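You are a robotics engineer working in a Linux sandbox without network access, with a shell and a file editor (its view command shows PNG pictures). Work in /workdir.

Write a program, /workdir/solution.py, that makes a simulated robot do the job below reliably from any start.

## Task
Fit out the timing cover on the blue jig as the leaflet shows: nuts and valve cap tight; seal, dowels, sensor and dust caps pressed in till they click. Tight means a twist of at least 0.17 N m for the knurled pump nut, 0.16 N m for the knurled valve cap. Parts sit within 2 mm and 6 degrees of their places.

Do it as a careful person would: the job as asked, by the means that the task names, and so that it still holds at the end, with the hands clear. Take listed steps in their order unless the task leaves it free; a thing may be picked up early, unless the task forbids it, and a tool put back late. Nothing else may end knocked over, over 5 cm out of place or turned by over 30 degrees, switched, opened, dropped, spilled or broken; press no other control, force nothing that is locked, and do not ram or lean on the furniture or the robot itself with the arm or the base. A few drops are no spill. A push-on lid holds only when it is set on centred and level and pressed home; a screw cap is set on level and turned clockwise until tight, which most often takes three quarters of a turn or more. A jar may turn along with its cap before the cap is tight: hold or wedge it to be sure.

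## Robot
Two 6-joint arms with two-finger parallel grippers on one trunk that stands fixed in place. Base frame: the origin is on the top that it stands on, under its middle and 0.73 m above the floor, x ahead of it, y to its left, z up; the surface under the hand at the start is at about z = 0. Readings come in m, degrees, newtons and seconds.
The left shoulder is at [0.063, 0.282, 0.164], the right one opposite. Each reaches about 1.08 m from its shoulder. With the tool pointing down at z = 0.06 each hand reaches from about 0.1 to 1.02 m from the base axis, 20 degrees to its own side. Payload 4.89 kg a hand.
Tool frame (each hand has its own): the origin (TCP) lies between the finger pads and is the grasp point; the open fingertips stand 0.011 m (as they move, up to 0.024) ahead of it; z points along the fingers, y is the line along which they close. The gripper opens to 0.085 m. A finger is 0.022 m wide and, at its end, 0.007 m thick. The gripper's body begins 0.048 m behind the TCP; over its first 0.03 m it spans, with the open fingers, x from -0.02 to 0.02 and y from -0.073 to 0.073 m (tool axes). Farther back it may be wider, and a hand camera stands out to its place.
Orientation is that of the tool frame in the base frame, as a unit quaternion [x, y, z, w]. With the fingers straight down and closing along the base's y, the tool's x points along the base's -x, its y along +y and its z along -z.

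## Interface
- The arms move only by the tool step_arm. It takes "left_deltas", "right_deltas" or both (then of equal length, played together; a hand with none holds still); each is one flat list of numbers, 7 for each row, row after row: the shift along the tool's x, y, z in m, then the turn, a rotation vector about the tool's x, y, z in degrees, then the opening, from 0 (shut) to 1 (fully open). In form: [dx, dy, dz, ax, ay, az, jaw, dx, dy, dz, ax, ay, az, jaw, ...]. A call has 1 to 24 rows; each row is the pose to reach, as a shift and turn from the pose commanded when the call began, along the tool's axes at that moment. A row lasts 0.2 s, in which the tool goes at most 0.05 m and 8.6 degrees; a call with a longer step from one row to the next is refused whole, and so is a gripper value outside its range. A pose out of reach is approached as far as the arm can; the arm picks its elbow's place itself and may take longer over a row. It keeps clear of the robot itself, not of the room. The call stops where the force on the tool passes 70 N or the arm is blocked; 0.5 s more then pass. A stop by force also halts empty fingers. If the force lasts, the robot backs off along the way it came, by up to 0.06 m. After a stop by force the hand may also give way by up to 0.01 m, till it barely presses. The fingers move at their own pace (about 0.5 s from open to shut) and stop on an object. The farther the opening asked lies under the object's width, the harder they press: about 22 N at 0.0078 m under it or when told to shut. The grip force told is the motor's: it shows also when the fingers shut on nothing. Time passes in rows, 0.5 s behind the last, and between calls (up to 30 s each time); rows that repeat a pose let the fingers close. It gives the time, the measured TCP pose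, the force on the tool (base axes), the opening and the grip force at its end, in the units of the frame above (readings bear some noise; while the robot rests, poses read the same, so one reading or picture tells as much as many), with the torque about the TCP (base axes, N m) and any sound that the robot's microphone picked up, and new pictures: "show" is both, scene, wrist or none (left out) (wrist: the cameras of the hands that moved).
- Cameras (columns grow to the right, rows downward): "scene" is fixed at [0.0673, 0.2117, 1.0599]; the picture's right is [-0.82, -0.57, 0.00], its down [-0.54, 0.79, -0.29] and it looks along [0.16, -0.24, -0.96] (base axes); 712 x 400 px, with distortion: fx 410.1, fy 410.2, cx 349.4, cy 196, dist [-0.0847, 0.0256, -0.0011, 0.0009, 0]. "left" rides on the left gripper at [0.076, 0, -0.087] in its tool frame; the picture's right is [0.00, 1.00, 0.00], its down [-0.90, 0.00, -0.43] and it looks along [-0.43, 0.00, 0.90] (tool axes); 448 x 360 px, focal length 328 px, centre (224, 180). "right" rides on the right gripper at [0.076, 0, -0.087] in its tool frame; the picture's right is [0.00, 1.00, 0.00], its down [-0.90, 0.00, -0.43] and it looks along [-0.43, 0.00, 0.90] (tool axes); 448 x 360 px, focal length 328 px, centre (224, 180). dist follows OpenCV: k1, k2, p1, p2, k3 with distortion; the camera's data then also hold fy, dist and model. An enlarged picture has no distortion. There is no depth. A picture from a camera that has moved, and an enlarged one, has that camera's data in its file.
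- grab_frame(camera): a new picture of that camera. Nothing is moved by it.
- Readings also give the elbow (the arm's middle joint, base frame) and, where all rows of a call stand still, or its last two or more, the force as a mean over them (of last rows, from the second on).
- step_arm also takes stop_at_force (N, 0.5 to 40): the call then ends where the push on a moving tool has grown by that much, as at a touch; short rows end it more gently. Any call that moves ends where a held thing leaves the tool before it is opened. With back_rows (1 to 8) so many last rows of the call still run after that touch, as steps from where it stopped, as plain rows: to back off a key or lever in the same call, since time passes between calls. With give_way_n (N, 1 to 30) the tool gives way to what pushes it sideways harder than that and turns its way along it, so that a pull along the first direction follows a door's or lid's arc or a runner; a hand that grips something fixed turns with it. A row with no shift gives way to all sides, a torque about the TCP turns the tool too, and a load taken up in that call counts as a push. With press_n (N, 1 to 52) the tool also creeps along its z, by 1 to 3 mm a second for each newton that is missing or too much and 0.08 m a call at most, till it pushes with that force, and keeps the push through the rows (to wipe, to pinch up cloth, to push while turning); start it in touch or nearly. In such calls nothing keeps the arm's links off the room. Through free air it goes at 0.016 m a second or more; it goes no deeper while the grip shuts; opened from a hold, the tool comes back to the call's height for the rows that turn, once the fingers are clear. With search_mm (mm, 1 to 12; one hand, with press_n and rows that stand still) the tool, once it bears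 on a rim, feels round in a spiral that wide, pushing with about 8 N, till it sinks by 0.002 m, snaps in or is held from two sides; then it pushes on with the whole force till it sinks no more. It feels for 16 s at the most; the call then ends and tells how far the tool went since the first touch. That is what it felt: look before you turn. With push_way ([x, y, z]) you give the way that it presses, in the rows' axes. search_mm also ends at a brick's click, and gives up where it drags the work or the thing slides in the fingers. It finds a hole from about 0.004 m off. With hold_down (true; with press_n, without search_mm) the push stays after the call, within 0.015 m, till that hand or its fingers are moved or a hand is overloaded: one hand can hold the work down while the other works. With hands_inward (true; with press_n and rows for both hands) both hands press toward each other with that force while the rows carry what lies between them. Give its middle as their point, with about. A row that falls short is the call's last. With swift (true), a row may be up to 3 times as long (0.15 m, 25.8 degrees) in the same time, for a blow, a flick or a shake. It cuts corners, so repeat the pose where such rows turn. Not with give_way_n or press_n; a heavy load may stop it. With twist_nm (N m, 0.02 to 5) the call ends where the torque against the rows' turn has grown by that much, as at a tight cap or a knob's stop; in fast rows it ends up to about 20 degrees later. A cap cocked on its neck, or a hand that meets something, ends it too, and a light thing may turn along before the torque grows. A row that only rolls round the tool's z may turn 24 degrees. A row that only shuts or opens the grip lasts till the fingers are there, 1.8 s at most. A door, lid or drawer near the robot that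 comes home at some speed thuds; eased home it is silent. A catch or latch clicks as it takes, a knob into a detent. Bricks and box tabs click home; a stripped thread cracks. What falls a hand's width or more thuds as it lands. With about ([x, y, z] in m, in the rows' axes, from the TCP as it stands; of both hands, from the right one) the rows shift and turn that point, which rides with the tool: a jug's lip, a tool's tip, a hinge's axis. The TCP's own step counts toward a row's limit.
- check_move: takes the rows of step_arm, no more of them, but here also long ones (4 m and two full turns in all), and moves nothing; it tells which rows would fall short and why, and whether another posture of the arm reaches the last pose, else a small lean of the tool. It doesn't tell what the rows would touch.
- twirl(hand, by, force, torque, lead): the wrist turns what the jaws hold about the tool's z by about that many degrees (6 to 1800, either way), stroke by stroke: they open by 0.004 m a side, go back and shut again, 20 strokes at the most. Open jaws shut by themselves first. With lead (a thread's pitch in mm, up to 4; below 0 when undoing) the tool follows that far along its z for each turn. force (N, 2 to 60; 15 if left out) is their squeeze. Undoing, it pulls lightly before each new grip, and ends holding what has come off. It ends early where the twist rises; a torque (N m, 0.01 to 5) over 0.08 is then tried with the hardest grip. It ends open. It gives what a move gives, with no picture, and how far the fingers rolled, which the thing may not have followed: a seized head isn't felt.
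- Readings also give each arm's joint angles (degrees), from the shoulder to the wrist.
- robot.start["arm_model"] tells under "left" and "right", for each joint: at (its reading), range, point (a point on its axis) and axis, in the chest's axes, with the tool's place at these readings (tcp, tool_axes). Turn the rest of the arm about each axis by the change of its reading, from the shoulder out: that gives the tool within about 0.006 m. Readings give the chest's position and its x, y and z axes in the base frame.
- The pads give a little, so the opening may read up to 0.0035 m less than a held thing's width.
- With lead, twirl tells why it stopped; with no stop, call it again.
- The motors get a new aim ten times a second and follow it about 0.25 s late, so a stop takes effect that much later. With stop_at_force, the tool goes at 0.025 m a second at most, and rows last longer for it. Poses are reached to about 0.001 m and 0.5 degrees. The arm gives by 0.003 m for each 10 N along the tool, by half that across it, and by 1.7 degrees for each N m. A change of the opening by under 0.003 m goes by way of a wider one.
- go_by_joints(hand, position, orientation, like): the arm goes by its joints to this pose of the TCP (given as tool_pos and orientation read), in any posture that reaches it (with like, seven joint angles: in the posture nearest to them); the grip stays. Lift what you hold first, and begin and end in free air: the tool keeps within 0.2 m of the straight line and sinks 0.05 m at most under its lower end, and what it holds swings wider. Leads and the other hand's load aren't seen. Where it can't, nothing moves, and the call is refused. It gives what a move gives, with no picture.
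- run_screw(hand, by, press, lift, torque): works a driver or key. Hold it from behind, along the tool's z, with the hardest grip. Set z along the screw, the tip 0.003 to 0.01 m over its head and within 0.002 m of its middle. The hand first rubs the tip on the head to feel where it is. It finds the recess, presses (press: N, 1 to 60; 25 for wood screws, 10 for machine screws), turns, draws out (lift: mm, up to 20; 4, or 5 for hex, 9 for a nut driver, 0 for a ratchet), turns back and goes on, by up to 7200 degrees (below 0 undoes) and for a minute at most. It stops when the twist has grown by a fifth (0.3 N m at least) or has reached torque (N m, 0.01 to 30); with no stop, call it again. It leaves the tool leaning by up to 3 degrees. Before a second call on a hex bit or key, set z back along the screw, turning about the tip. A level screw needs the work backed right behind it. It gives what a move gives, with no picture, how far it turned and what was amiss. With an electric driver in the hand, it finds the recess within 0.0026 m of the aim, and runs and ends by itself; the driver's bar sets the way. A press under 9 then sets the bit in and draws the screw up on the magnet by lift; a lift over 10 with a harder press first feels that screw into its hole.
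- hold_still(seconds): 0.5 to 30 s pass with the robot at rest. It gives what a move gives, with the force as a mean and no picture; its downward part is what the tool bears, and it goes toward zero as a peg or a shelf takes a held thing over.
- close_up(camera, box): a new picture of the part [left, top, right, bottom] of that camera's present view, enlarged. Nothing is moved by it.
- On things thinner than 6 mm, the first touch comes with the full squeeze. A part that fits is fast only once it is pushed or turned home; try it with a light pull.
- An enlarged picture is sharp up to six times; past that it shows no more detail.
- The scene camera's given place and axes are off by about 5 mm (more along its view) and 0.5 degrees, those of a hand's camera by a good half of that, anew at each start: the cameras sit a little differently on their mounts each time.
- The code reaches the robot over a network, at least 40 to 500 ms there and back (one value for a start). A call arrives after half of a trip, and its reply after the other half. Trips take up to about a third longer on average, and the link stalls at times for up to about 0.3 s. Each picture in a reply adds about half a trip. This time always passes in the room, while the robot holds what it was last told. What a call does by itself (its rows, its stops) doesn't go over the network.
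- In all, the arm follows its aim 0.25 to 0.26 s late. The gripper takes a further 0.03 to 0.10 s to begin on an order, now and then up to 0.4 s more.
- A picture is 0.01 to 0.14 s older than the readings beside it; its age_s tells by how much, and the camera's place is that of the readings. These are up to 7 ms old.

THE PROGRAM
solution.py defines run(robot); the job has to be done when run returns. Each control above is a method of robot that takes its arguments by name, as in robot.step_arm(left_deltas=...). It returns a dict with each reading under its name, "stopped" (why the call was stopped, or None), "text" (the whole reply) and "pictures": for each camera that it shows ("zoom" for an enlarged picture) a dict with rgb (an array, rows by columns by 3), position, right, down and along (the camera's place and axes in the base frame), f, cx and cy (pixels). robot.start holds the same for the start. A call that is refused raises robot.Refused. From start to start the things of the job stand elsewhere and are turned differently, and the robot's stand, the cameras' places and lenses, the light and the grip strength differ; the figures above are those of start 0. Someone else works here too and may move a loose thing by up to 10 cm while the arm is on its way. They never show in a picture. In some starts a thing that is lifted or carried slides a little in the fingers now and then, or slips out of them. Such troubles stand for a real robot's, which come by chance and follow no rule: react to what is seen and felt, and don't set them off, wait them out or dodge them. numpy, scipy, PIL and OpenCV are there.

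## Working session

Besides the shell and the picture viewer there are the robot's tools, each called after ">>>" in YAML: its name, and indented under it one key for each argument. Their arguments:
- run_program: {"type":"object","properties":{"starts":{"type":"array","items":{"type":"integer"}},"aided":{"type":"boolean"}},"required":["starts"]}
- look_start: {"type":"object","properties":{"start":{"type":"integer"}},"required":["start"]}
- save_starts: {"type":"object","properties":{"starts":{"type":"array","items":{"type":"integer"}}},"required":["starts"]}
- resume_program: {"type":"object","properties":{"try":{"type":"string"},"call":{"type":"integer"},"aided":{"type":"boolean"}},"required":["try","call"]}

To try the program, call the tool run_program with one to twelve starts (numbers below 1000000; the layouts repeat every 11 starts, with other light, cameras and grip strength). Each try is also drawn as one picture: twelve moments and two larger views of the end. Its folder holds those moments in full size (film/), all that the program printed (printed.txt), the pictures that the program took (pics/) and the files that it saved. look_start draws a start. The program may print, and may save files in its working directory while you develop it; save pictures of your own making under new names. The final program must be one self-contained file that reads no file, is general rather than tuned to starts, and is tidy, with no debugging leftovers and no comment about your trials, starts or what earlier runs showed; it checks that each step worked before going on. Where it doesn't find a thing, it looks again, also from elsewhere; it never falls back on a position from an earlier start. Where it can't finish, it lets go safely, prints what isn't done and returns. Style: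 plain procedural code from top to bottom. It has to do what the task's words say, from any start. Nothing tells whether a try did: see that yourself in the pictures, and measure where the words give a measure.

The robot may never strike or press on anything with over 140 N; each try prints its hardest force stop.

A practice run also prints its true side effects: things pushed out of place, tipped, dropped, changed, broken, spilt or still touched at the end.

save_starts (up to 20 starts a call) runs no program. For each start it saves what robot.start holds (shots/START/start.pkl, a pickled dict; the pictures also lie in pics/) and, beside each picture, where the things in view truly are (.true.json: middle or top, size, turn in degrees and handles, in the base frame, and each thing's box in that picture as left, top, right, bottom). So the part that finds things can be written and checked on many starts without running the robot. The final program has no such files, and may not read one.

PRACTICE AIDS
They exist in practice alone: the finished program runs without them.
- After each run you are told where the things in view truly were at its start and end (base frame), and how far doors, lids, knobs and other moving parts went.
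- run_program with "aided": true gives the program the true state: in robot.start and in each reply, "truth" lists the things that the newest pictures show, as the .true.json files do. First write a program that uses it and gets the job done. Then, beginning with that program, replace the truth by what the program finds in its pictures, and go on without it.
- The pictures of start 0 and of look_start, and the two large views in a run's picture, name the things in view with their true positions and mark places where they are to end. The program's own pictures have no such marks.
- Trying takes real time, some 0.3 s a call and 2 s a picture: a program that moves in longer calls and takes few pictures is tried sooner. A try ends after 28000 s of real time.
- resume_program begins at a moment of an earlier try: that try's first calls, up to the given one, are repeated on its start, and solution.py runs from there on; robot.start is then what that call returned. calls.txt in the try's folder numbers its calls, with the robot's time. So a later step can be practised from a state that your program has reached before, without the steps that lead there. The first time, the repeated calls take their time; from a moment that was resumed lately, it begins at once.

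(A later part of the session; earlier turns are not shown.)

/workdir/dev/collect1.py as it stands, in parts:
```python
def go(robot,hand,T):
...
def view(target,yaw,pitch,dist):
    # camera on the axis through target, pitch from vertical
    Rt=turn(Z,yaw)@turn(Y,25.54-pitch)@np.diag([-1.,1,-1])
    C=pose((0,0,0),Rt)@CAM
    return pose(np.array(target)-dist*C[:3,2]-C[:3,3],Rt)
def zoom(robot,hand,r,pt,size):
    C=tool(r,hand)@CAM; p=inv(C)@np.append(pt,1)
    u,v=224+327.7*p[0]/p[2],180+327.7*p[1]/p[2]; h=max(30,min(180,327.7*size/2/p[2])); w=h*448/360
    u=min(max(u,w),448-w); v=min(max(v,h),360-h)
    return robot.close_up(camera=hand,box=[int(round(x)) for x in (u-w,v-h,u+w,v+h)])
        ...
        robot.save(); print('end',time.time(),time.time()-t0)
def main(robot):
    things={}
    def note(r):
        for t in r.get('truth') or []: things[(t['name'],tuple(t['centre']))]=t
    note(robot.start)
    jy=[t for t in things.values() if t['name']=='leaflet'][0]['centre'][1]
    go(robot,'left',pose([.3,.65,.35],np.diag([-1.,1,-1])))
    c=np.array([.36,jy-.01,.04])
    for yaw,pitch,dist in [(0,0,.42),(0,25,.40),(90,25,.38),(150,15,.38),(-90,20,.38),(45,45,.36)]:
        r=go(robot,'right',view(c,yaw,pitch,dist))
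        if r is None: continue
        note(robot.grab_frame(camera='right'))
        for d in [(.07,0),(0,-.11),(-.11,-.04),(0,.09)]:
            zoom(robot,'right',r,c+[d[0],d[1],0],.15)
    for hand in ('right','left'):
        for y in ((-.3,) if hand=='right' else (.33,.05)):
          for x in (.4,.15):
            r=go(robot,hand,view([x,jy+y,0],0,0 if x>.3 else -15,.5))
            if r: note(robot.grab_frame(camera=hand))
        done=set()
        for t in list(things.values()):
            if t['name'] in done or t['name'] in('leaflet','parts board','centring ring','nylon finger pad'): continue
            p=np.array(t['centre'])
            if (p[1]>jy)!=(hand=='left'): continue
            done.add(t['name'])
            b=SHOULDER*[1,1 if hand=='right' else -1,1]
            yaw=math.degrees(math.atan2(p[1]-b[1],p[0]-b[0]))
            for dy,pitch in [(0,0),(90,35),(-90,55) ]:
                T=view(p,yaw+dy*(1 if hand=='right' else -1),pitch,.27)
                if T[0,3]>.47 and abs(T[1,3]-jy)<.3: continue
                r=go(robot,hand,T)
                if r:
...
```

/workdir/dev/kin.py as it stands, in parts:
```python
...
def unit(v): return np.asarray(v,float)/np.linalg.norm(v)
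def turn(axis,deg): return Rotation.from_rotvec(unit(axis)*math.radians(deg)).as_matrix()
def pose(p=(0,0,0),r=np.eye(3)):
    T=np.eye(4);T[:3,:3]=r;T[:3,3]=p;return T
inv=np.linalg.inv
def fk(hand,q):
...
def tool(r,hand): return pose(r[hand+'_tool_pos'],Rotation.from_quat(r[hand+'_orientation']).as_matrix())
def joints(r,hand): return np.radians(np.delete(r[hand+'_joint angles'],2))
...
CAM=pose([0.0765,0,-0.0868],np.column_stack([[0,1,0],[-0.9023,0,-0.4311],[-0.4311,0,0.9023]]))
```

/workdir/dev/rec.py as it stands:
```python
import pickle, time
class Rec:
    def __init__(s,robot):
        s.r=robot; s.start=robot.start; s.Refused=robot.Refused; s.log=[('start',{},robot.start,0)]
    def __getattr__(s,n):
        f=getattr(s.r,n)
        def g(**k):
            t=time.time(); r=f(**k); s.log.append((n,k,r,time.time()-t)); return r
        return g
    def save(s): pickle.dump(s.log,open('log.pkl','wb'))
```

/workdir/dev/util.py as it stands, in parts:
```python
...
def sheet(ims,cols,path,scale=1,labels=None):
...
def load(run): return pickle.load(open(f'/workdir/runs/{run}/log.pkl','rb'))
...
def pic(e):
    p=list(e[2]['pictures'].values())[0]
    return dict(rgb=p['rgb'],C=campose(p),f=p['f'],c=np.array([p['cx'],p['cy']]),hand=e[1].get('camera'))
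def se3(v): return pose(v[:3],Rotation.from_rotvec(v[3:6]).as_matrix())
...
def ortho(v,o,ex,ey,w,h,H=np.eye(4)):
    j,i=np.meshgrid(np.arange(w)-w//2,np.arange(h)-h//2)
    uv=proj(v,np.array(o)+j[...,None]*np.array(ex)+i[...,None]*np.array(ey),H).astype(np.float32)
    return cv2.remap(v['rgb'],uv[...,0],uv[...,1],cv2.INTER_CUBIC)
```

>>> run_program:
  starts: [0,1,3,4,5,10]
  aided: true

```text
start 0: the program ran to its end; ended at 225 s after 149 calls; force stops 0; side effects: none; picture: runs/004_start0/film.png
truly, at the start (base frame, m): pump liner middle [0.235, -0.294, 0.021], turned 52.0 degrees; pump rotor middle [0.179, -0.532, 0.022], turned 105.0 degrees; pump flange middle [0.144, -0.171, 0.016], turned 105.0 degrees; chain guide middle [0.434, 0.159, 0.022], turned -77.0 degrees; valve piston middle [0.233, -0.519, 0.021], turned 3.0 degrees; valve spring middle [0.272, -0.55, 0.014], turned -29.0 degrees; crank seal middle [0.401, 0.274, 0.03], turned 96.0 degrees; crank sensor middle [0.206, 0.338, 0.022], turned -134.0 degrees; knurled valve cap middle [0.313, -0.398, 0.028], turned -18.0 degrees; blued dowel middle [0.386, 0.111, 0.013], turned 83.0 degrees; dust cap middle [0.082, 0.113, 0.011], turned -138.0 degrees; dust cap middle [0.143, 0.126, 0.011], turned 112.0 degrees; knurled pump nut middle [0.495, -0.401, 0.013], turned 103.0 degrees; knurled pump nut middle [0.452, -0.256, 0.025], turned 64.0 degrees; leaflet middle [0.637, -0.11, 0.133], turned -90.0 degrees; parts board middle [0.338, 0.2, 0.008], turned -90.0 degrees
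truly, at the end (base frame, m): pump liner middle [0.235, -0.294, 0.021], turned 52.0 degrees; pump flange middle [0.144, -0.171, 0.016], turned 105.0 degrees; chain guide middle [0.434, 0.159, 0.022], turned -77.0 degrees; valve piston middle [0.233, -0.519, 0.021], turned 3.0 degrees; valve spring middle [0.272, -0.55, 0.014], turned -29.0 degrees; crank seal middle [0.401, 0.274, 0.03], turned 96.0 degrees; knurled valve cap middle [0.313, -0.398, 0.028], turned -18.0 degrees; blued dowel middle [0.386, 0.111, 0.013], turned 83.0 degrees; blued dowel middle [0.1, 0.064, 0.013], turned -149.0 degrees; dust cap middle [0.082, 0.113, 0.011], turned -138.0 degrees; dust cap middle [0.143, 0.126, 0.011], turned 112.0 degrees; knurled pump nut middle [0.495, -0.401, 0.013], turned 103.0 degrees; knurled pump nut middle [0.452, -0.256, 0.025], turned 64.0 degrees; centring ring middle [0.323, -0.685, 0.021], turned 90.0 degrees; blue air coupling middle [0.253, -0.68, 0.022], turned 90.0 degrees; part sensor middle [0.253, -0.725, 0.019], turned 90.0 degrees
begin 1797947208.6952858
end 1797947461.8058794 253.11059403419495

start 1: the program ran to its end; ended at 262 s after 143 calls; force stops 0; side effects: none; picture: runs/004_start1/film.png
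truly, at the start (base frame, m): pump liner middle [0.466, 0.287, 0.018], turned 171.0 degrees; pump rotor middle [0.335, 0.118, 0.037], turned -24.0 degrees; pump flange middle [0.357, 0.246, 0.024], turned -23.0 degrees; chain guide middle [0.195, 0.613, 0.019], turned -31.0 degrees; valve piston middle [0.176, 0.164, 0.021], turned 120.0 degrees; crank seal middle [0.441, 0.877, 0.03], turned 154.0 degrees; crank sensor middle [0.346, 0.967, 0.022], turned 13.0 degrees; knurled valve cap middle [0.516, 0.136, 0.013], turned -157.0 degrees; blued dowel middle [0.066, 0.675, 0.013], turned 27.0 degrees; blued dowel middle [0.081, 0.619, 0.013], turned -45.0 degrees; dust cap middle [0.564, 0.816, 0.011], turned 82.0 degrees; dust cap middle [0.109, 0.83, 0.011], turned 175.0 degrees; knurled pump nut middle [0.408, 0.052, 0.013], turned 102.0 degrees; nylon finger pad middle [0.398, -0.09, 0.026], turned 90.0 degrees; centring ring middle [0.323, -0.085, 0.021], turned 90.0 degrees; parts board middle [0.338, 0.18, 0.008], turned -90.0 degrees
truly, at the end (base frame, m): pump liner middle [0.466, 0.287, 0.018], turned 171.0 degrees; pump rotor middle [0.335, 0.118, 0.037], turned -24.0 degrees; pump flange middle [0.357, 0.246, 0.024], turned -23.0 degrees; chain guide middle [0.195, 0.613, 0.019], turned -31.0 degrees; valve piston middle [0.176, 0.164, 0.021], turned 120.0 degrees; valve spring middle [0.229, 0.087, 0.014], turned 142.0 degrees; crank seal middle [0.441, 0.877, 0.03], turned 154.0 degrees; crank sensor middle [0.346, 0.967, 0.022], turned 13.0 degrees; knurled valve cap middle [0.516, 0.136, 0.013], turned -157.0 degrees; blued dowel middle [0.066, 0.675, 0.013], turned 27.0 degrees; blued dowel middle [0.081, 0.619, 0.013], turned -45.0 degrees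; dust cap middle [0.109, 0.83, 0.011], turned 175.0 degrees; knurled pump nut middle [0.408, 0.052, 0.013], turned 102.0 degrees; parts board middle [0.338, -0.635, 0.008], turned -90.0 degrees; parts board middle [0.338, 0.8, 0.008], turned -90.0 degrees; gripper body middle [0.228, -0.38, 0.032], turned -90.0 degrees
begin 1797947174.8935506
end 1797947472.9391794 298.0456290245056

start 3: the program ran to its end; ended at 216 s after 149 calls; force stops 0; side effects: none; picture: runs/004_start3/film.png
truly, at the start (base frame, m): pump liner middle [0.382, -0.465, 0.024], turned 77.0 degrees; pump rotor middle [0.466, -0.257, 0.034], turned -5.0 degrees; pump flange middle [0.28, -0.345, 0.024], turned -63.0 degrees; chain guide middle [0.24, 0.067, 0.021], turned 8.0 degrees; valve piston middle [0.149, -0.473, 0.021], turned -127.0 degrees; valve spring middle [0.154, -0.513, 0.014], turned -126.0 degrees; knurled valve cap middle [0.555, -0.455, 0.017], turned -105.0 degrees; blued dowel middle [0.137, 0.119, 0.013], turned -22.0 degrees; blued dowel middle [0.35, 0.366, 0.013], turned 100.0 degrees; dust cap middle [0.105, -0.184, 0.011], turned 126.0 degrees; dust cap middle [0.298, 0.304, 0.011], turned -17.0 degrees; knurled pump nut middle [0.412, -0.32, 0.012], turned -180.0 degrees; knurled pump nut middle [0.399, -0.531, 0.013], turned -178.0 degrees; nylon finger pad middle [0.398, -0.69, 0.026], turned 90.0 degrees; centring ring middle [0.323, -0.685, 0.021], turned 90.0 degrees; nylon finger pad middle [0.398, -0.76, 0.026], turned 90.0 degrees
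truly, at the end (base frame, m): pump liner middle [0.382, -0.465, 0.024], turned 77.0 degrees; pump rotor middle [0.466, -0.257, 0.034], turned -5.0 degrees; pump flange middle [0.28, -0.345, 0.024], turned -63.0 degrees; chain guide middle [0.24, 0.067, 0.021], turned 8.0 degrees; valve piston middle [0.149, -0.473, 0.021], turned -127.0 degrees; valve spring middle [0.154, -0.513, 0.014], turned -126.0 degrees; crank sensor middle [0.067, 0.169, 0.022], turned -11.0 degrees; knurled valve cap middle [0.555, -0.455, 0.017], turned -105.0 degrees; blued dowel middle [0.137, 0.119, 0.013], turned -22.0 degrees; blued dowel middle [0.35, 0.366, 0.013], turned 100.0 degrees; dust cap middle [0.105, -0.184, 0.011], turned 126.0 degrees; dust cap middle [0.298, 0.304, 0.011], turned -17.0 degrees; knurled pump nut middle [0.412, -0.32, 0.012], turned -180.0 degrees; knurled pump nut middle [0.399, -0.531, 0.013], turned -178.0 degrees; centring ring middle [0.323, -0.685, 0.021], turned 90.0 degrees; blue air coupling middle [0.253, -0.68, 0.022], turned 90.0 degrees
begin 1797947183.2820048
end 1797947443.9921677 260.7101631164551

start 4: the program ran to its end; ended at 211 s after 154 calls; force stops 0; side effects: none; picture: runs/004_start4/film.png
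truly, at the start (base frame, m): pump liner middle [0.347, -0.412, 0.024], turned 9.0 degrees; pump rotor middle [0.496, -0.538, 0.022], turned -141.0 degrees; pump flange middle [0.238, -0.292, 0.021], turned 101.0 degrees; chain guide middle [0.334, 0.153, 0.022], turned 128.0 degrees; valve piston middle [0.528, -0.436, 0.021], turned 180.0 degrees; crank seal middle [0.43, 0.322, 0.015], turned -112.0 degrees; knurled valve cap middle [0.338, -0.566, 0.013], turned -19.0 degrees; blued dowel middle [0.296, 0.322, 0.013], turned -51.0 degrees; blued dowel middle [0.319, 0.372, 0.013], turned -11.0 degrees; dust cap middle [0.474, 0.103, 0.01], turned -36.0 degrees; leaflet middle [0.637, -0.11, 0.133], turned -90.0 degrees; parts board middle [0.338, 0.2, 0.008], turned -90.0 degrees; parts board middle [0.338, -0.42, 0.008], turned -90.0 degrees
truly, at the end (base frame, m): pump liner middle [0.347, -0.412, 0.024], turned 9.0 degrees; pump rotor middle [0.496, -0.538, 0.022], turned -141.0 degrees; pump flange middle [0.238, -0.292, 0.021], turned 101.0 degrees; valve piston middle [0.528, -0.436, 0.021], turned 180.0 degrees; valve spring middle [0.232, -0.144, 0.031], turned 33.0 degrees; crank seal middle [0.43, 0.322, 0.015], turned -112.0 degrees; crank sensor middle [0.077, 0.044, 0.022], turned 52.0 degrees; knurled valve cap middle [0.338, -0.566, 0.013], turned -19.0 degrees; blued dowel middle [0.296, 0.322, 0.013], turned -51.0 degrees; blued dowel middle [0.319, 0.372, 0.013], turned -11.0 degrees; dust cap middle [0.071, -0.036, 0.011], turned -147.0 degrees; dust cap middle [0.474, 0.103, 0.01], turned -36.0 degrees; knurled pump nut middle [0.164, -0.491, 0.013], turned 137.0 degrees; knurled pump nut middle [0.166, -0.369, 0.013], turned -126.0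 degrees; centring ring middle [0.323, -0.685, 0.021], turned 90.0 degrees; blue air coupling middle [0.253, -0.68, 0.022], turned 90.0 degrees
begin 1797947213.1686013
end 1797947455.7928658 242.6242651939392

start 5: the program ran to its end; ended at 221 s after 160 calls; force stops 0; side effects: none; picture: runs/004_start5/film.png
truly, at the start (base frame, m): pump liner middle [0.47, -0.29, 0.021], turned 96.0 degrees; pump rotor middle [0.331, -0.53, 0.028], turned 180.0 degrees; pump flange middle [0.184, -0.515, 0.02], turned -174.0 degrees; chain guide middle [0.186, 0.009, 0.019], turned -104.0 degrees; valve piston middle [0.371, -0.413, 0.036], turned 83.0 degrees; valve spring middle [0.298, -0.466, 0.029], turned -26.0 degrees; crank seal middle [0.388, 0.33, 0.015], turned 4.0 degrees; crank sensor middle [0.161, -0.071, 0.022], turned 46.0 degrees; knurled valve cap middle [0.487, -0.174, 0.025], turned -174.0 degrees; dust cap middle [0.298, 0.313, 0.011], turned -111.0 degrees; dust cap middle [0.043, 0.087, 0.011], turned -166.0 degrees; knurled pump nut middle [0.266, -0.548, 0.013], turned -59.0 degrees; knurled pump nut middle [0.497, -0.505, 0.013], turned 43.0 degrees; nylon finger pad middle [0.398, -0.69, 0.026], turned 90.0 degrees; centring ring middle [0.323, -0.685, 0.021], turned 90.0 degrees; nylon finger pad middle [0.398, -0.76, 0.026], turned 90.0 degrees
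truly, at the end (base frame, m): pump liner middle [0.47, -0.29, 0.021], turned 96.0 degrees; pump rotor middle [0.331, -0.53, 0.028], turned 180.0 degrees; pump flange middle [0.184, -0.515, 0.02], turned -174.0 degrees; chain guide middle [0.186, 0.009, 0.019], turned -104.0 degrees; valve piston middle [0.371, -0.413, 0.036], turned 83.0 degrees; valve spring middle [0.298, -0.466, 0.029], turned -26.0 degrees; crank seal middle [0.388, 0.33, 0.015], turned 4.0 degrees; crank sensor middle [0.161, -0.071, 0.022], turned 46.0 degrees; knurled valve cap middle [0.487, -0.174, 0.025], turned -174.0 degrees; blued dowel middle [0.154, 0.078, 0.013], turned -153.0 degrees; dust cap middle [0.298, 0.313, 0.011], turned -111.0 degrees; dust cap middle [0.043, 0.087, 0.011], turned -166.0 degrees; knurled pump nut middle [0.266, -0.548, 0.013], turned -59.0 degrees; knurled pump nut middle [0.497, -0.505, 0.013], turned 43.0 degrees; centring ring middle [0.323, -0.685, 0.021], turned 90.0 degrees; blue air coupling middle [0.253, -0.68, 0.022], turned 90.0 degrees
begin 1797947179.1264737
refused it found no way there; nothing moved
end 1797947449.093968 269.9674949645996

start 10: the program ran to its end; ended at 203 s after 139 calls; force stops 0; side effects: none; picture: runs/004_start10/film.png
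truly, at the start (base frame, m): pump liner middle [0.516, -0.48, 0.009], turned -170.0 degrees; pump rotor middle [0.501, -0.381, 0.022], turned -91.0 degrees; pump flange middle [0.327, -0.36, 0.024], turned -15.0 degrees; chain guide middle [0.154, 0.101, 0.007], turned -80.0 degrees; valve piston middle [0.492, -0.157, 0.033], turned 124.0 degrees; valve spring middle [0.262, -0.531, 0.014], turned -95.0 degrees; crank seal middle [0.284, 0.309, 0.024], turned 154.0 degrees; crank sensor middle [0.059, 0.157, 0.022], turned 69.0 degrees; knurled valve cap middle [0.172, -0.177, 0.02], turned 19.0 degrees; blued dowel middle [0.517, 0.258, 0.013], turned 104.0 degrees; blued dowel middle [0.482, 0.333, 0.013], turned -131.0 degrees; dust cap middle [0.353, 0.103, 0.011], turned 172.0 degrees; dust cap middle [0.542, 0.143, 0.011], turned -117.0 degrees; knurled pump nut middle [0.248, -0.455, 0.028], turned 64.0 degrees; knurled pump nut middle [0.154, -0.279, 0.013], turned -180.0 degrees; leaflet middle [0.637, -0.11, 0.133], turned -90.0 degrees
truly, at the end (base frame, m): pump liner middle [0.516, -0.48, 0.009], turned -170.0 degrees; pump rotor middle [0.501, -0.381, 0.022], turned -91.0 degrees; pump flange middle [0.327, -0.36, 0.024], turned -15.0 degrees; chain guide middle [0.102, 0.084, 0.007], turned -80.0 degrees; valve piston middle [0.492, -0.157, 0.033], turned 124.0 degrees; valve spring middle [0.262, -0.531, 0.014], turned -95.0 degrees; crank seal middle [0.284, 0.309, 0.024], turned 154.0 degrees; crank sensor middle [0.059, 0.157, 0.022], turned 69.0 degrees; knurled valve cap middle [0.172, -0.177, 0.02], turned 19.0 degrees; dust cap middle [0.353, 0.103, 0.011], turned 172.0 degrees; dust cap middle [0.542, 0.143, 0.011], turned -117.0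 degrees; knurled pump nut middle [0.248, -0.455, 0.028], turned 64.0 degrees; knurled pump nut middle [0.154, -0.279, 0.013], turned -180.0 degrees; centring ring middle [0.323, -0.685, 0.021], turned 90.0 degrees; blue air coupling middle [0.253, -0.68, 0.022], turned 90.0 degrees; nylon finger pad middle [0.398, -0.69, 0.026], turned 90.0 degrees
begin 1797947176.2630765
end 1797947422.7528107 246.48973512649536
```

```bash
cd /workdir; cat /tmp/top.txt; grep -h -E "begin|end" runs/004*/printed.txt; cd dev; python3 -c "
from util import *
P=[]
for s in (0,1,3,4,5,10):
    L=load(f'004_start{s}')
    P+=[(f'{s}:{i}',pic(e)['rgb'][::-1,::-1]) for i,e in enumerate(L) if 'thing' in e[1] and (pic(e)['C'][2,2]>-.5 or e[1]['thing']['tilt']>60)]
sheet([p[1] for p in P],9,'../pics/b.png',.47,labels=[p[0] for p in P])
"
```

```text
top - 13:47:21 up 20 min,  0 users,  load average: 0.04, 0.14, 0.07
Tasks: 102 total, 1 running, 101 sleep, 0 d-sleep, 0 stopped, 0 zombie
%Cpu(s):  2.4 us,  2.4 sy,  0.0 ni, 95.2 id,  0.0 wa,  0.0 hi,  0.0 si,  0.0 st 
MiB Mem :   3984.8 total,   3315.8 free,    605.6 used,    283.9 buff/cache     
MiB Swap:      0.0 total,      0.0 free,      0.0 used.   3379.2 avail Mem 

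  PID USER      PR  NI    VIRT    RES    SHR S  %CPU  %MEM     TIME+ COMMAND
 1275 agent     20   0   18952  15272   8792 S   4.9   0.4   0:00.27 python3.13
 1291 agent     20   0   18832  15140   8780 S   4.9   0.4   0:00.14 python3.13
 1303 agent     20   0    8484   5612   3352 R   4.9   0.1   0:00.01 top
    1 root      10 -10   73016  18640  10204 S   0.0   0.5   0:05.35 process_a+
    2 root      20   0       0      0      0 S   0.0   0.0   0:00.00 kthreadd
    3 root      20   0       0      0      0 S   0.0   0.0   0:00.00 pool_work+
    4 root       0 -20       0      0      0 I   0.0   0.0   0:00.00 kworker/R+
    5 root       0 -20       0      0      0 I   0.0   0.0   0:00.00 kworker/R+
begin 1797947208.6952858
end 1797947461.8058794 253.11059403419495
begin 1797947174.8935506
end 1797947472.9391794 298.0456290245056
begin 1797947176.2630765
end 1797947422.7528107 246.48973512649536
begin 1797947183.2820048
end 1797947443.9921677 260.7101631164551
begin 1797947213.1686013
end 1797947455.7928658 242.6242651939392
begin 1797947179.1264737
end 1797947449.093968 269.9674949645996
```

View /workdir/pics/b.png

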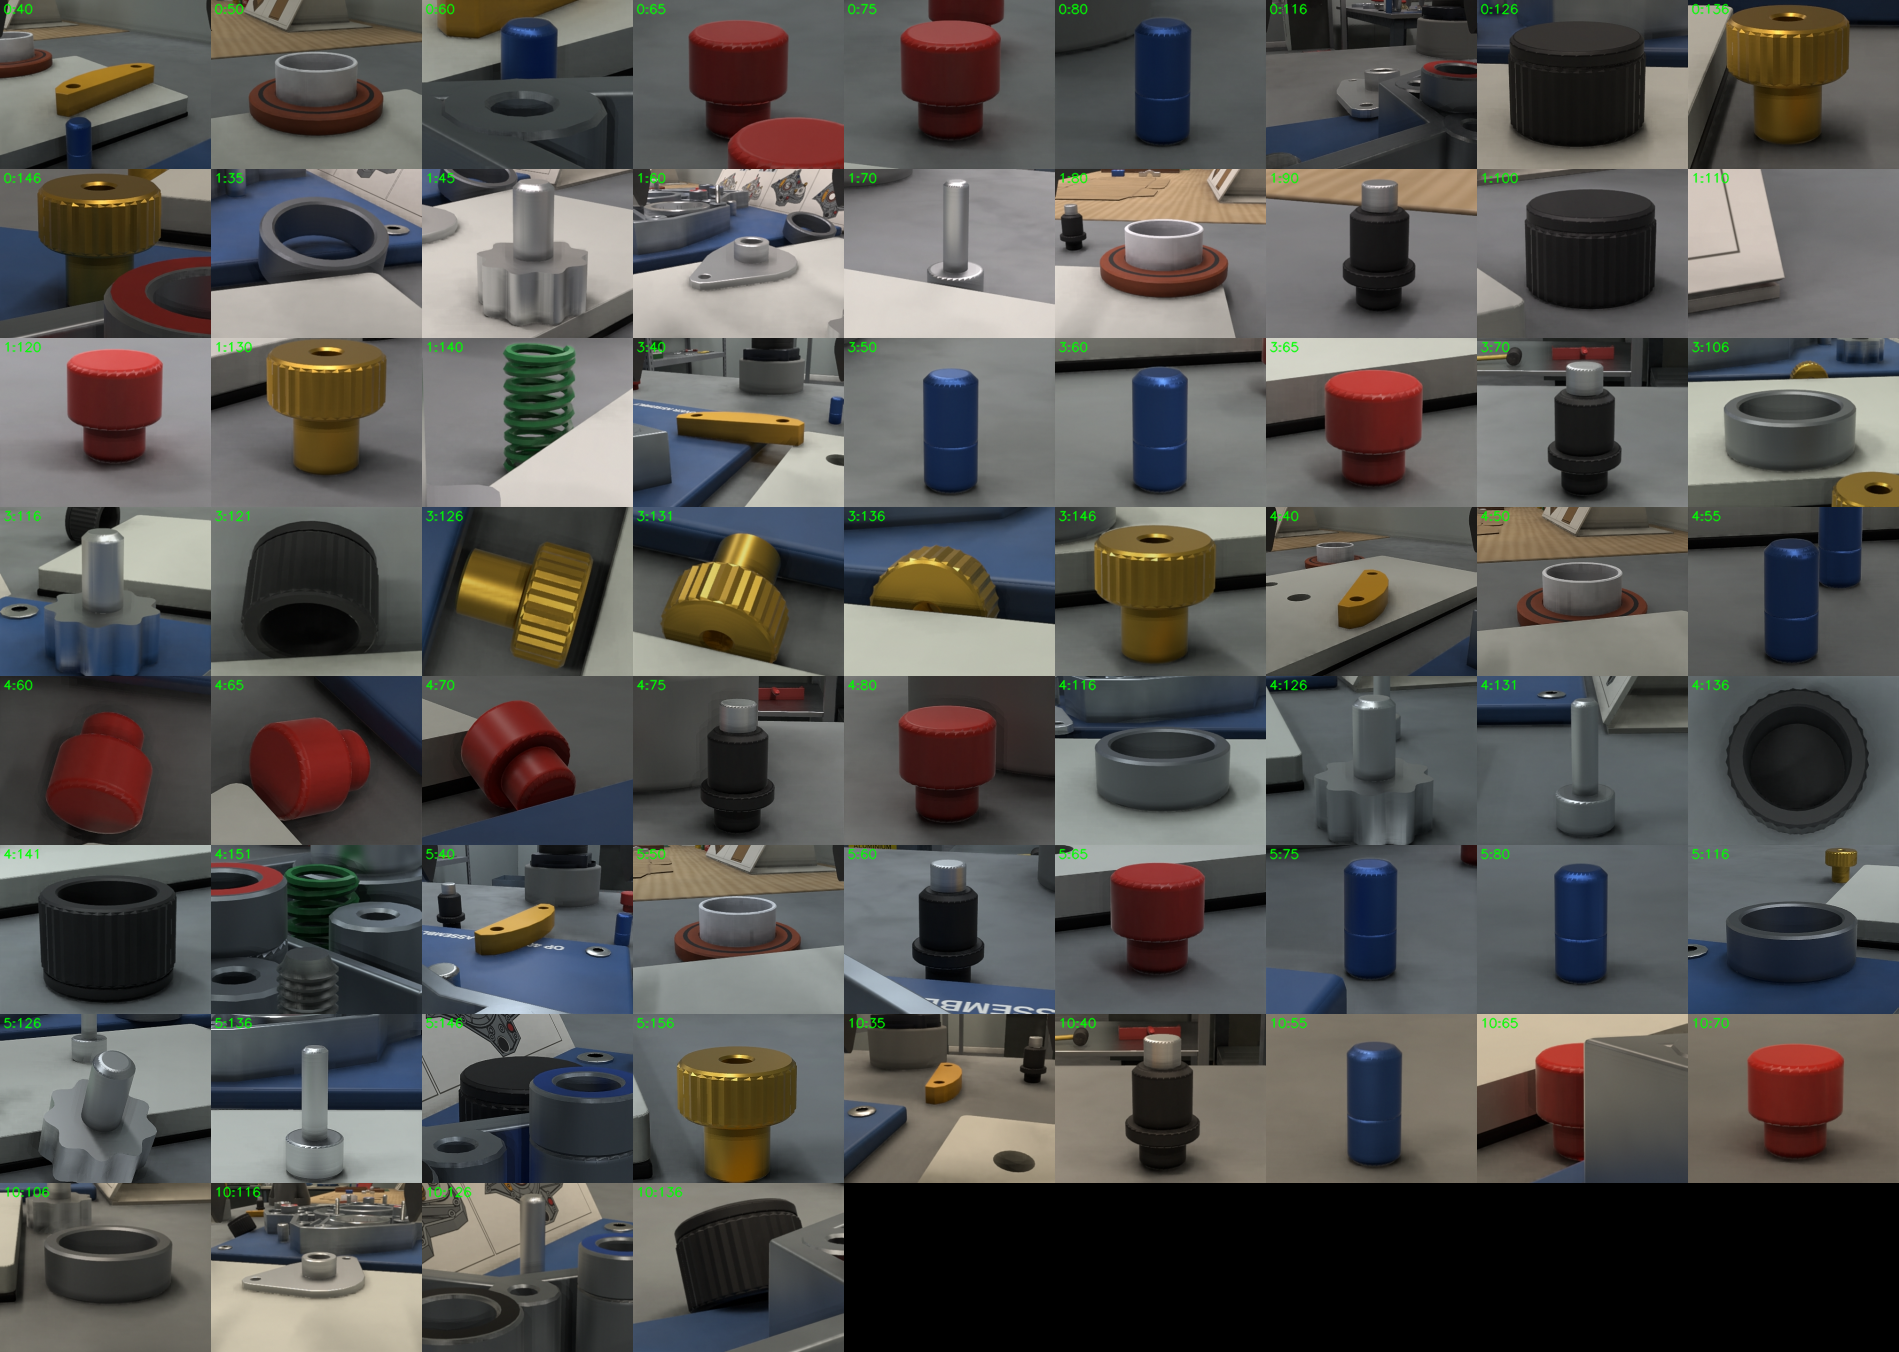

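```bash
cd /workdir/dev; python3 -c "
from util import *
ims=[];lab=[]
Ls={s:load(f'004_start{s}') for s in (0,1,3,4,5,10)}
for s,i,mm in [(1,90,.125),(10,70,.125),(3,50,.125),(1,130,.125),(4,131,.125),(1,45,.125),(1,100,.125),(1,80,.25),(4,116,.25),(10,116,.25),(1,140,.125),(4,141,.125)]:
    e=Ls[s][i]; v=pic(e); t=e[1]['thing']; c=np.array(t['centre']); c[2]=t['foot_top_z'][0]+.02
    r=unit(np.cross(v['C'][:3,2],Z)); im=ortho(v,c,r*mm/1000,-Z*mm/1000,400,440)
    im=(255*(im/255.)**.6).astype(np.uint8)
    for z in range(0,46,5):
        y=int(220-(z-20)/mm); im[y,::4]=(255,255,0); cv2.putText(im,str(z),(380,y),0,.35,(255,255,0))
    for x in range(-50,51,5):
        u=int(200+x/mm)
        if 0<=u<400: im[::4,u]=(255,255,0)
    ims.append(im);lab.append(t['name'])
sheet(ims,4,'../pics/b.png',labels=lab)
L=load('003_start17'); H=se3(np.load('ba1.npy')[:6]); ims=[]
for i,z,mm in [(71,.021,.2),(139,.014,.2),(62,.033,.1)]:
    e=L[i]; v=pic(e); t=e[1]['thing']; c=np.array(t['centre']); c[2]=z; R=turn(Z,t['yaw']+90)
    ims.append(ortho(v,c,R@-Y*mm/1000,R@-X*mm/1000,600,600,H if i<130 else np.eye(4)))
sheet(ims,3,'../pics/a.png')
"
```

```text
(no output)
```

View /workdir/pics/b.png

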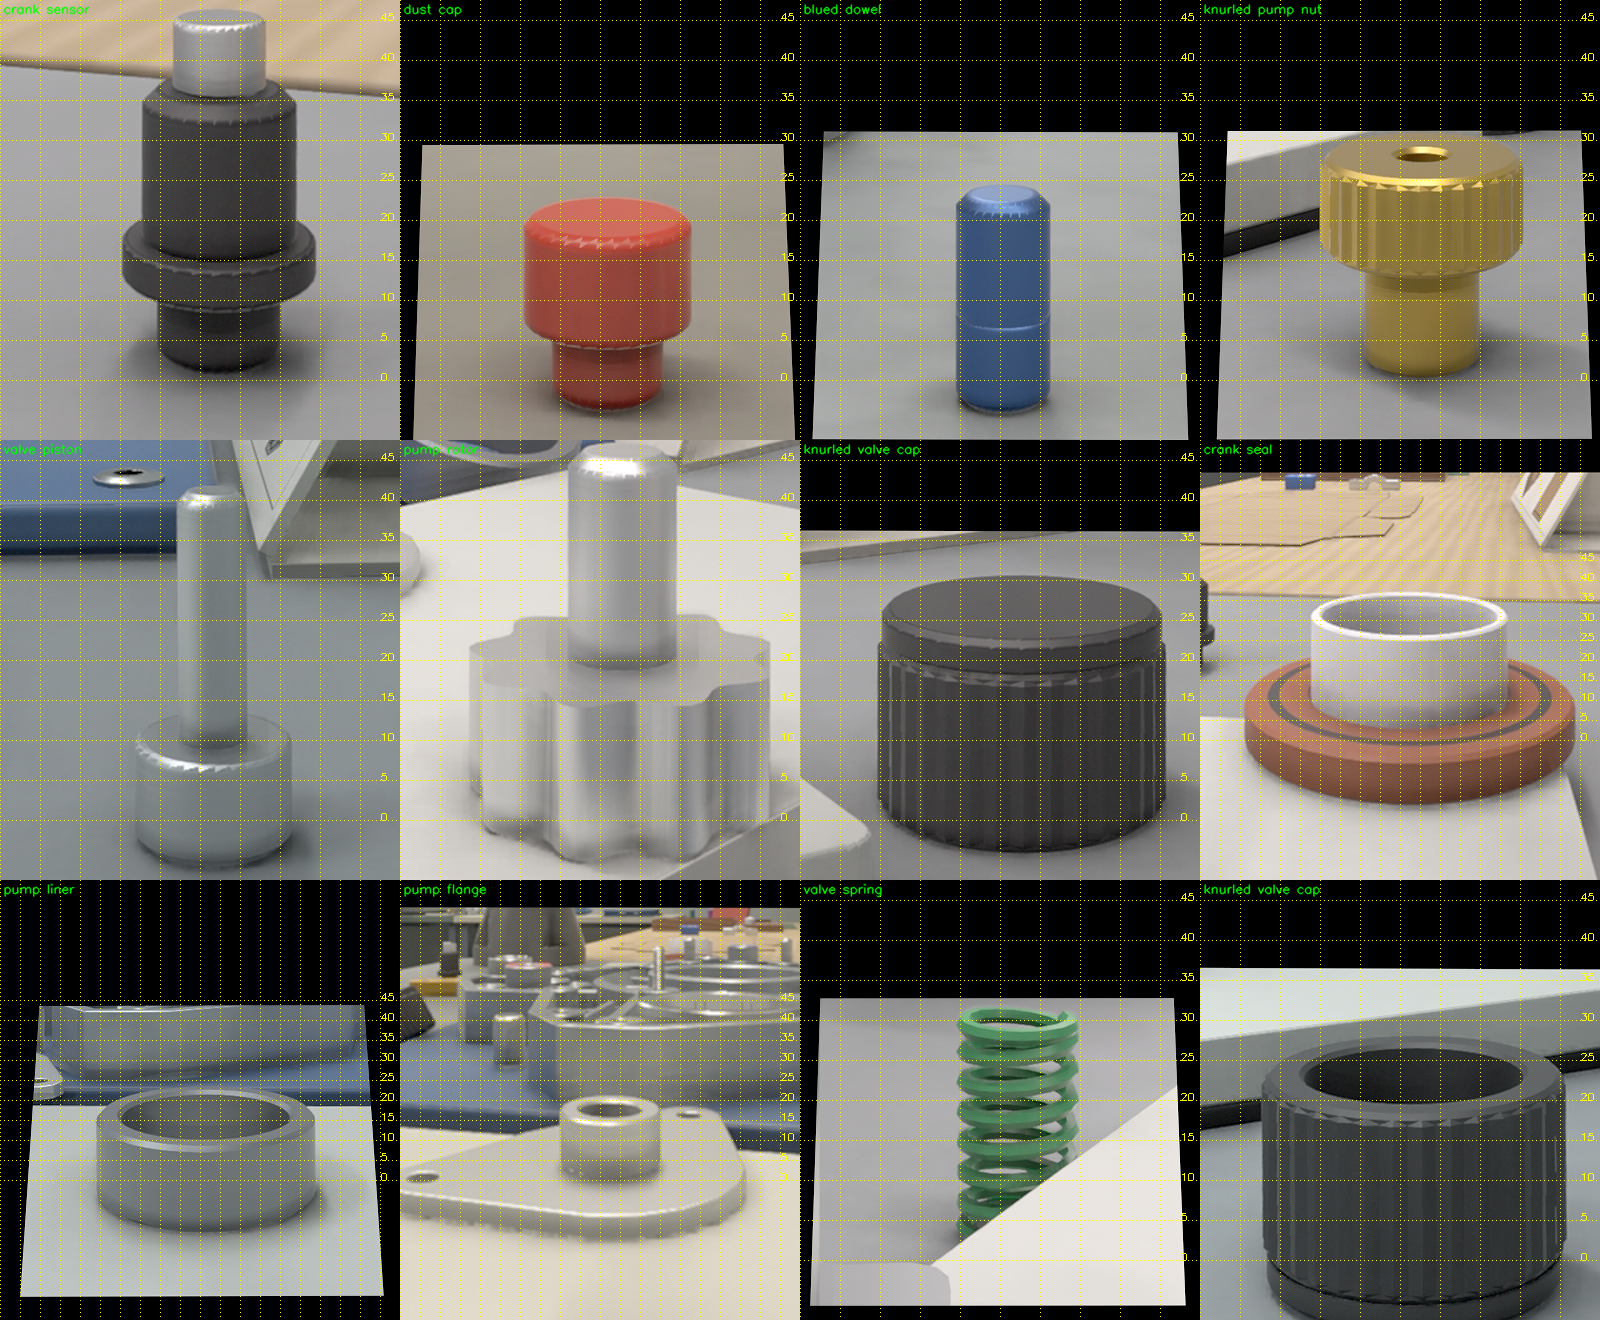

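View /workdir/pics/a.png

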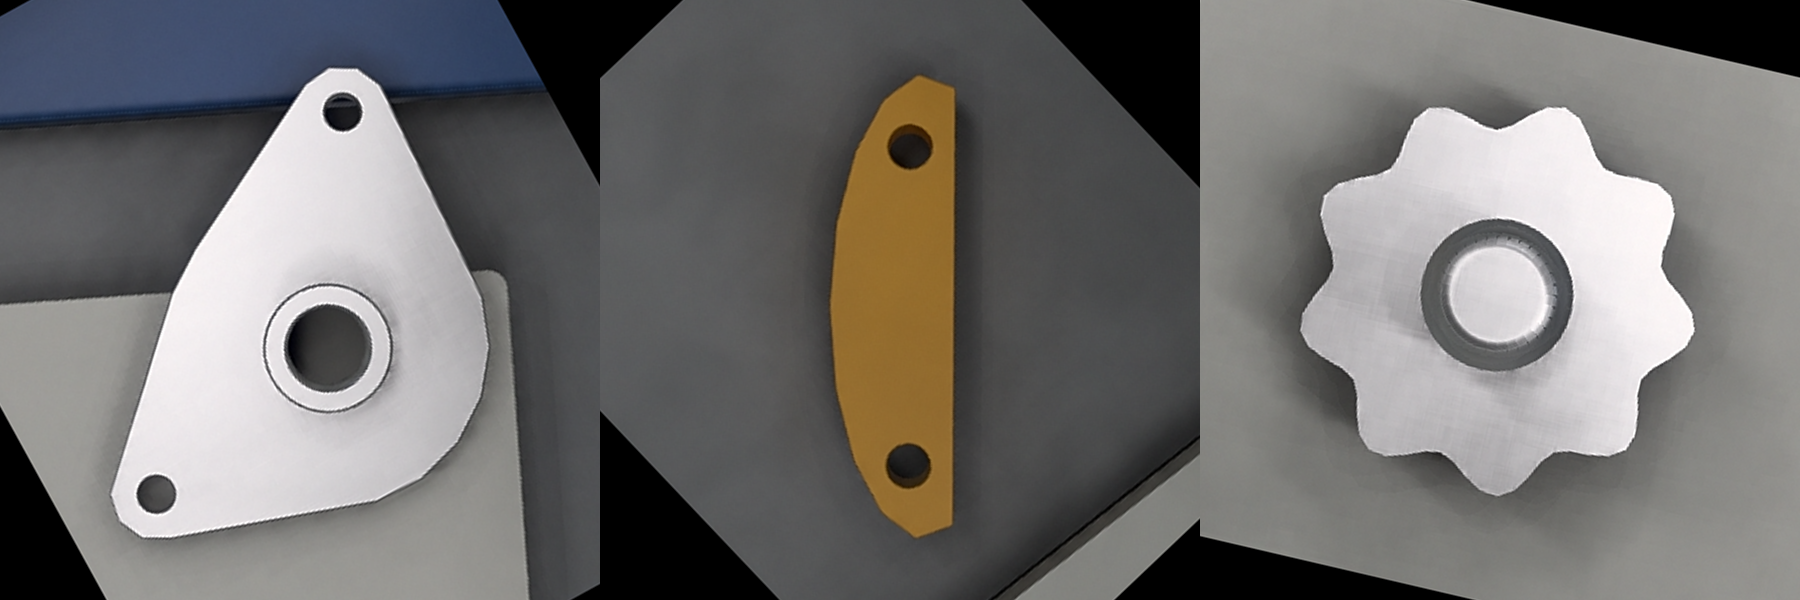

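```bash
cd /workdir/dev; python3 -c "
from util import *
for run in ('003_start17','004_start0','004_start1','004_start5'):
  L=load(run)
  for h in ('left','right'):
    A=[];E=[];K=[]
    for i,e in enumerate(L):
        if e[0] in('grab_frame','close_up') and e[1]['camera']==h and L[i-1][0] in('hold_still','step_arm'):
            T=tool(L[i-1][2],h); D=inv(CAM)@inv(T)@pic(e)['C']; A.append(np.r_[D[:3,3],Rotation.from_matrix(D[:3,:3]).as_rotvec()]*1000)
            K.append((fk(h,joints(L[i-1][2],h))-T)[:3,3]*1000)
            if L[i-2][0]=='go_by_joints' and L[i-1][0]=='hold_still':
                k=L[i-2][1]; E.append(np.r_[T[:3,3]-k['position'],(Rotation.from_matrix(T[:3,:3])*Rotation.from_quat(k['orientation']).inv()).as_rotvec()]*1000)
    if A: print(run,h,'cam',np.mean(A,0).round(2),np.std(A,0).round(2),'\n   reach',np.mean(E,0).round(2),np.std(E,0).round(2),'fk',np.mean(K,0).round(2),np.std(K,0).round(2))
"
```

```text
003_start17 left cam [ 0.24 -0.08  0.63  1.07 -0.26  0.94] [0.31 0.41 0.22 0.9  0.83 0.87] 
   reach [-0.02 -0.05  0.04  0.63  0.28  0.73] [0.2  0.27 0.23 2.22 2.1  2.55] fk [-0.02  0.09  0.1 ] [0.26 0.28 0.32]
003_start17 right cam [-0.24 -0.03  0.13  1.02 -0.49  0.96] [0.59 0.53 0.41 0.93 1.17 0.68] 
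   reach [-0.04  0.04 -0.09 -0.14 -0.25 -0.07] [0.27 0.28 0.26 2.12 2.14 2.46] fk [ 0.05 -0.02 -0.03] [0.25 0.22 0.27]
004_start0 left cam [0.11 0.11 0.49 0.68 0.59 0.16] [0.34 0.51 0.33 1.3  1.29 1.24] 
   reach [-0.17 -0.04 -0.1   1.09 -0.04 -0.07] [0.27 0.26 0.14 2.13 1.56 2.66] fk [-0.02 -0.01 -0.01] [0.23 0.23 0.3 ]
004_start0 right cam [-0.03 -0.22  0.05 -0.02  0.39 -0.1 ] [0.67 0.43 0.24 1.2  1.64 1.39] 
   reach [ 0.03 -0.01 -0.02  0.62  0.67 -0.02] [0.63 0.51 0.27 2.53 2.45 1.84] fk [-0.07  0.12  0.01] [0.22 0.2  0.19]
004_start1 left cam [-0.23 -0.07  0.37  0.91  0.2   0.14] [0.31 0.3  0.29 0.75 0.86 0.72] 
   reach [-0.1   0.11 -0.05 -0.8  -1.54  0.82] [0.2  0.31 0.23 2.67 1.62 2.26] fk [0.06 0.09 0.06] [0.25 0.26 0.34]
004_start5 left cam [ 0.11 -0.04  0.3   1.16 -0.47  0.33] [0.29 0.23 0.28 1.25 0.9  0.89] 
   reach [ 0.1  -0.06  0.04 -0.8  -0.58  0.1 ] [0.31 0.3  0.13 2.36 2.32 1.74] fk [-0.02 -0.03 -0.02] [0.39 0.2  0.35]
004_start5 right cam [-0.29  0.1   0.06  1.24 -0.09 -0.35] [0.29 0.41 0.32 1.25 1.   0.85] 
   reach [-0.03 -0.1  -0.07  0.11 -0.64 -0.75] [0.11 0.27 0.28 1.58 2.02 2.08] fk [ 0.06 -0.09  0.05] [0.27 0.28 0.31]
```

```bash
cd /workdir; python3 - <<'EOF'
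s=open('dev/collect1.py').read()
i=s.index('def main(robot):')
s=s[:i]+'''def main(robot):
    D=np.diag([-1.,1,-1])
    # leaflet panels
    r=go(robot,'right',view([.66,-.01,.165],0,50,.3))
    for p in ([.665,-.16,.17],[.615,-.06,.105],[.615,-.16,.105],[.615,.14,.105],[.57,-.16,.04],[.57,-.06,.04]): zoom(robot,'right',r,p,.085)
    r=go(robot,'right',view([.219,-.024,.04],30,15,.2)); zoom(robot,'right',r,[.219,-.024,.04],.06)
    r=go(robot,'right',view([.3,-.08,.04],60,55,.3)); zoom(robot,'right',r,[.219,-.024,.04],.06);zoom(robot,'right',r,[.349,-.136,.04],.12);zoom(robot,'right',r,[.349,0,.04],.18)
    go(robot,'right',pose([.3,-.3,.35],D))
    for yaw,jaw in ((-90,1),(-90,.25),(0,.25)):
        go(robot,'left',pose([.35,.2,.2],turn(Z,yaw)@D))
        print(robot.step_arm(left_deltas=[0,0,0,0,0,0,jaw])['text'])
        r=go(robot,'right',view([.35,.2,.26],90,90,.45)); zoom(robot,'right',r,[.35,.2,.27],.22)
    go(robot,'right',pose([.3,-.3,.35],D))
    print(robot.check_move(right_deltas=[.1,0,0.2,0,0,0,1, .2,-.05,.32,0,0,0,1]))
    print(robot.check_move(right_deltas=[0,0,0.2,0,0,0,1]))
    go(robot,'left',pose([.42,.47,.1],D))
    for jaw in (0,.3,.6,1):
        robot.step_arm(left_deltas=[0,0,.03,0,0,0,jaw,0,0,.06,0,0,0,jaw]*1+[0,0,.06,0,0,0,jaw]*3)
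        r=robot.step_arm(left_deltas=sum([[0,0,.002*k,0,0,0,jaw] for k in range(1,20)],[]),stop_at_force=4)
        print({k:v for k,v in r.items() if not k.startswith('right') and k!='text'}); 
        if jaw==0: print(r['text'])
        d=.1-r['left_tool_pos'][2]
        robot.step_arm(left_deltas=[0,0,-d/2,0,0,0,jaw,0,0,-d,0,0,0,jaw])
'''
open('dev/collect3.py','w').write(s)
EOF
cat dev/kin.py dev/rec.py dev/collect3.py > solution.py
```

```text
(no output)
```

>>> run_program:
  starts: [17]

```text
start 17: the program crashed; ended at 7 s after 11 calls; force stops 0; side effects: none; picture: runs/005_start17/film.png
truly, at the start (base frame, m): pump liner middle [0.198, -0.251, 0.02], turned -142.0 degrees; pump rotor middle [0.315, -0.31, 0.037], turned 126.0 degrees; pump flange middle [0.435, -0.244, 0.024], turned -4.0 degrees; chain guide middle [0.272, 0.441, 0.007], turned -38.0 degrees; valve piston middle [0.331, -0.22, 0.021], turned -143.0 degrees; valve spring middle [0.155, -0.171, 0.014], turned 95.0 degrees; crank seal middle [0.25, 0.161, 0.027], turned -163.0 degrees; knurled valve cap middle [0.229, -0.144, 0.025], turned 91.0 degrees; blued dowel middle [0.529, 0.272, 0.013], turned 7.0 degrees; blued dowel middle [0.519, 0.236, 0.013], turned -87.0 degrees; dust cap middle [0.055, 0.102, 0.011], turned 49.0 degrees; dust cap middle [0.521, 0.337, 0.011], turned -149.0 degrees; knurled pump nut middle [0.313, -0.419, 0.013], turned -37.0 degrees; knurled pump nut middle [0.386, -0.442, 0.013], turned -63.0 degrees; leaflet middle [0.637, -0.01, 0.133], turned -90.0 degrees; parts board middle [0.338, 0.3, 0.008], turned -90.0 degrees
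truly, at the end (base frame, m): pump liner middle [0.198, -0.251, 0.02], turned -142.0 degrees; pump rotor middle [0.315, -0.31, 0.037], turned 126.0 degrees; pump flange middle [0.435, -0.244, 0.024], turned -4.0 degrees; chain guide middle [0.272, 0.441, 0.007], turned -38.0 degrees; valve spring middle [0.155, -0.171, 0.014], turned 95.0 degrees; crank seal middle [0.25, 0.161, 0.027], turned -163.0 degrees; knurled valve cap middle [0.229, -0.144, 0.025], turned 91.0 degrees; blued dowel middle [0.529, 0.272, 0.013], turned 7.0 degrees; blued dowel middle [0.519, 0.236, 0.013], turned -87.0 degrees; dust cap middle [0.055, 0.102, 0.011], turned 49.0 degrees; dust cap middle [0.521, 0.337, 0.011], turned -149.0 degrees; knurled pump nut middle [0.313, -0.419, 0.013], turned -37.0 degrees; parts board middle [0.338, -0.32, 0.008], turned -90.0 degrees; parts board middle [0.338, 0.3, 0.008], turned -90.0 degrees; leaflet middle [0.637, -0.01, 0.133], turned -90.0 degrees
begin 1797947619.8474789
no ik [ 0.23178047 -0.19815969  0.17413026]
end 1797947629.6423788 9.79490041732788
Traceback (most recent call last):
  File "solution.py", line 81, in run
    main(robot)
    ~~~~^^^^^^^
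  File "solution.py", line 90, in main
    r=go(robot,'right',view([.3,-.08,.04],60,55,.3)); zoom(robot,'right',r,[.219,-.024,.04],.06);zoom(robot,'right',r,[.349,-.136,.04],.12);zoom(robot,'right',r,[.349,0,.04],.18)
                                                      ~~~~^^^^^^^^^^^^^^^^^^^^^^^^^^^^^^^^^^^^^^
  File "solution.py", line 74, in zoom
    C=tool(r,hand)@CAM; p=inv(C)@np.append(pt,1)
      ~~~~^^^^^^^^
  File "solution.py", line 45, in tool
    def tool(r,hand): return pose(r[hand+'_tool_pos'],Rotation.from_quat(r[hand+'_orientation']).as_matrix())
                                  ~^^^^^^^^^^^^^^^^^^
TypeError: 'NoneType' object is not subscriptable
```

```bash
cd /workdir; grep -v -E "^(right_|chest|left_[jeot])" runs/005*/printed.txt | cut -c1-700; cd dev; python3 -c "
from util import *
L=load(f'005_start17')
P=[(f'{i}',pic(e)['rgb'][::-1,::-1]) for i,e in enumerate(L) if e[0]=='close_up']
sheet([p[1] for p in P],4,'../pics/b.png',1,labels=[p[0] for p in P])
"
```

```text
begin 1797947619.8474789
no ik [ 0.23178047 -0.19815969  0.17413026]
end 1797947629.6423788 9.79490041732788
Traceback (most recent call last):
  File "solution.py", line 81, in run
    main(robot)
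    ~~~~^^^^^^^
  File "solution.py", line 90, in main
    r=go(robot,'right',view([.3,-.08,.04],60,55,.3)); zoom(robot,'right',r,[.219,-.024,.04],.06);zoom(robot,'right',r,[.349,-.136,.04],.12);zoom(robot,'right',r,[.349,0,.04],.18)
                                                      ~~~~^^^^^^^^^^^^^^^^^^^^^^^^^^^^^^^^^^^^^^
  File "solution.py", line 74, in zoom
    C=tool(r,hand)@CAM; p=inv(C)@np.append(pt,1)
      ~~~~^^^^^^^^
  File "solution.py", line 45, in tool
    def tool(r,hand): return pose(r[hand+'_tool_pos'],Rotation.from_quat(r[hand+'_orientation']).as_matrix())
                                  ~^^^^^^^^^^^^^^^^^^
TypeError: 'NoneType' object is not subscriptable
```

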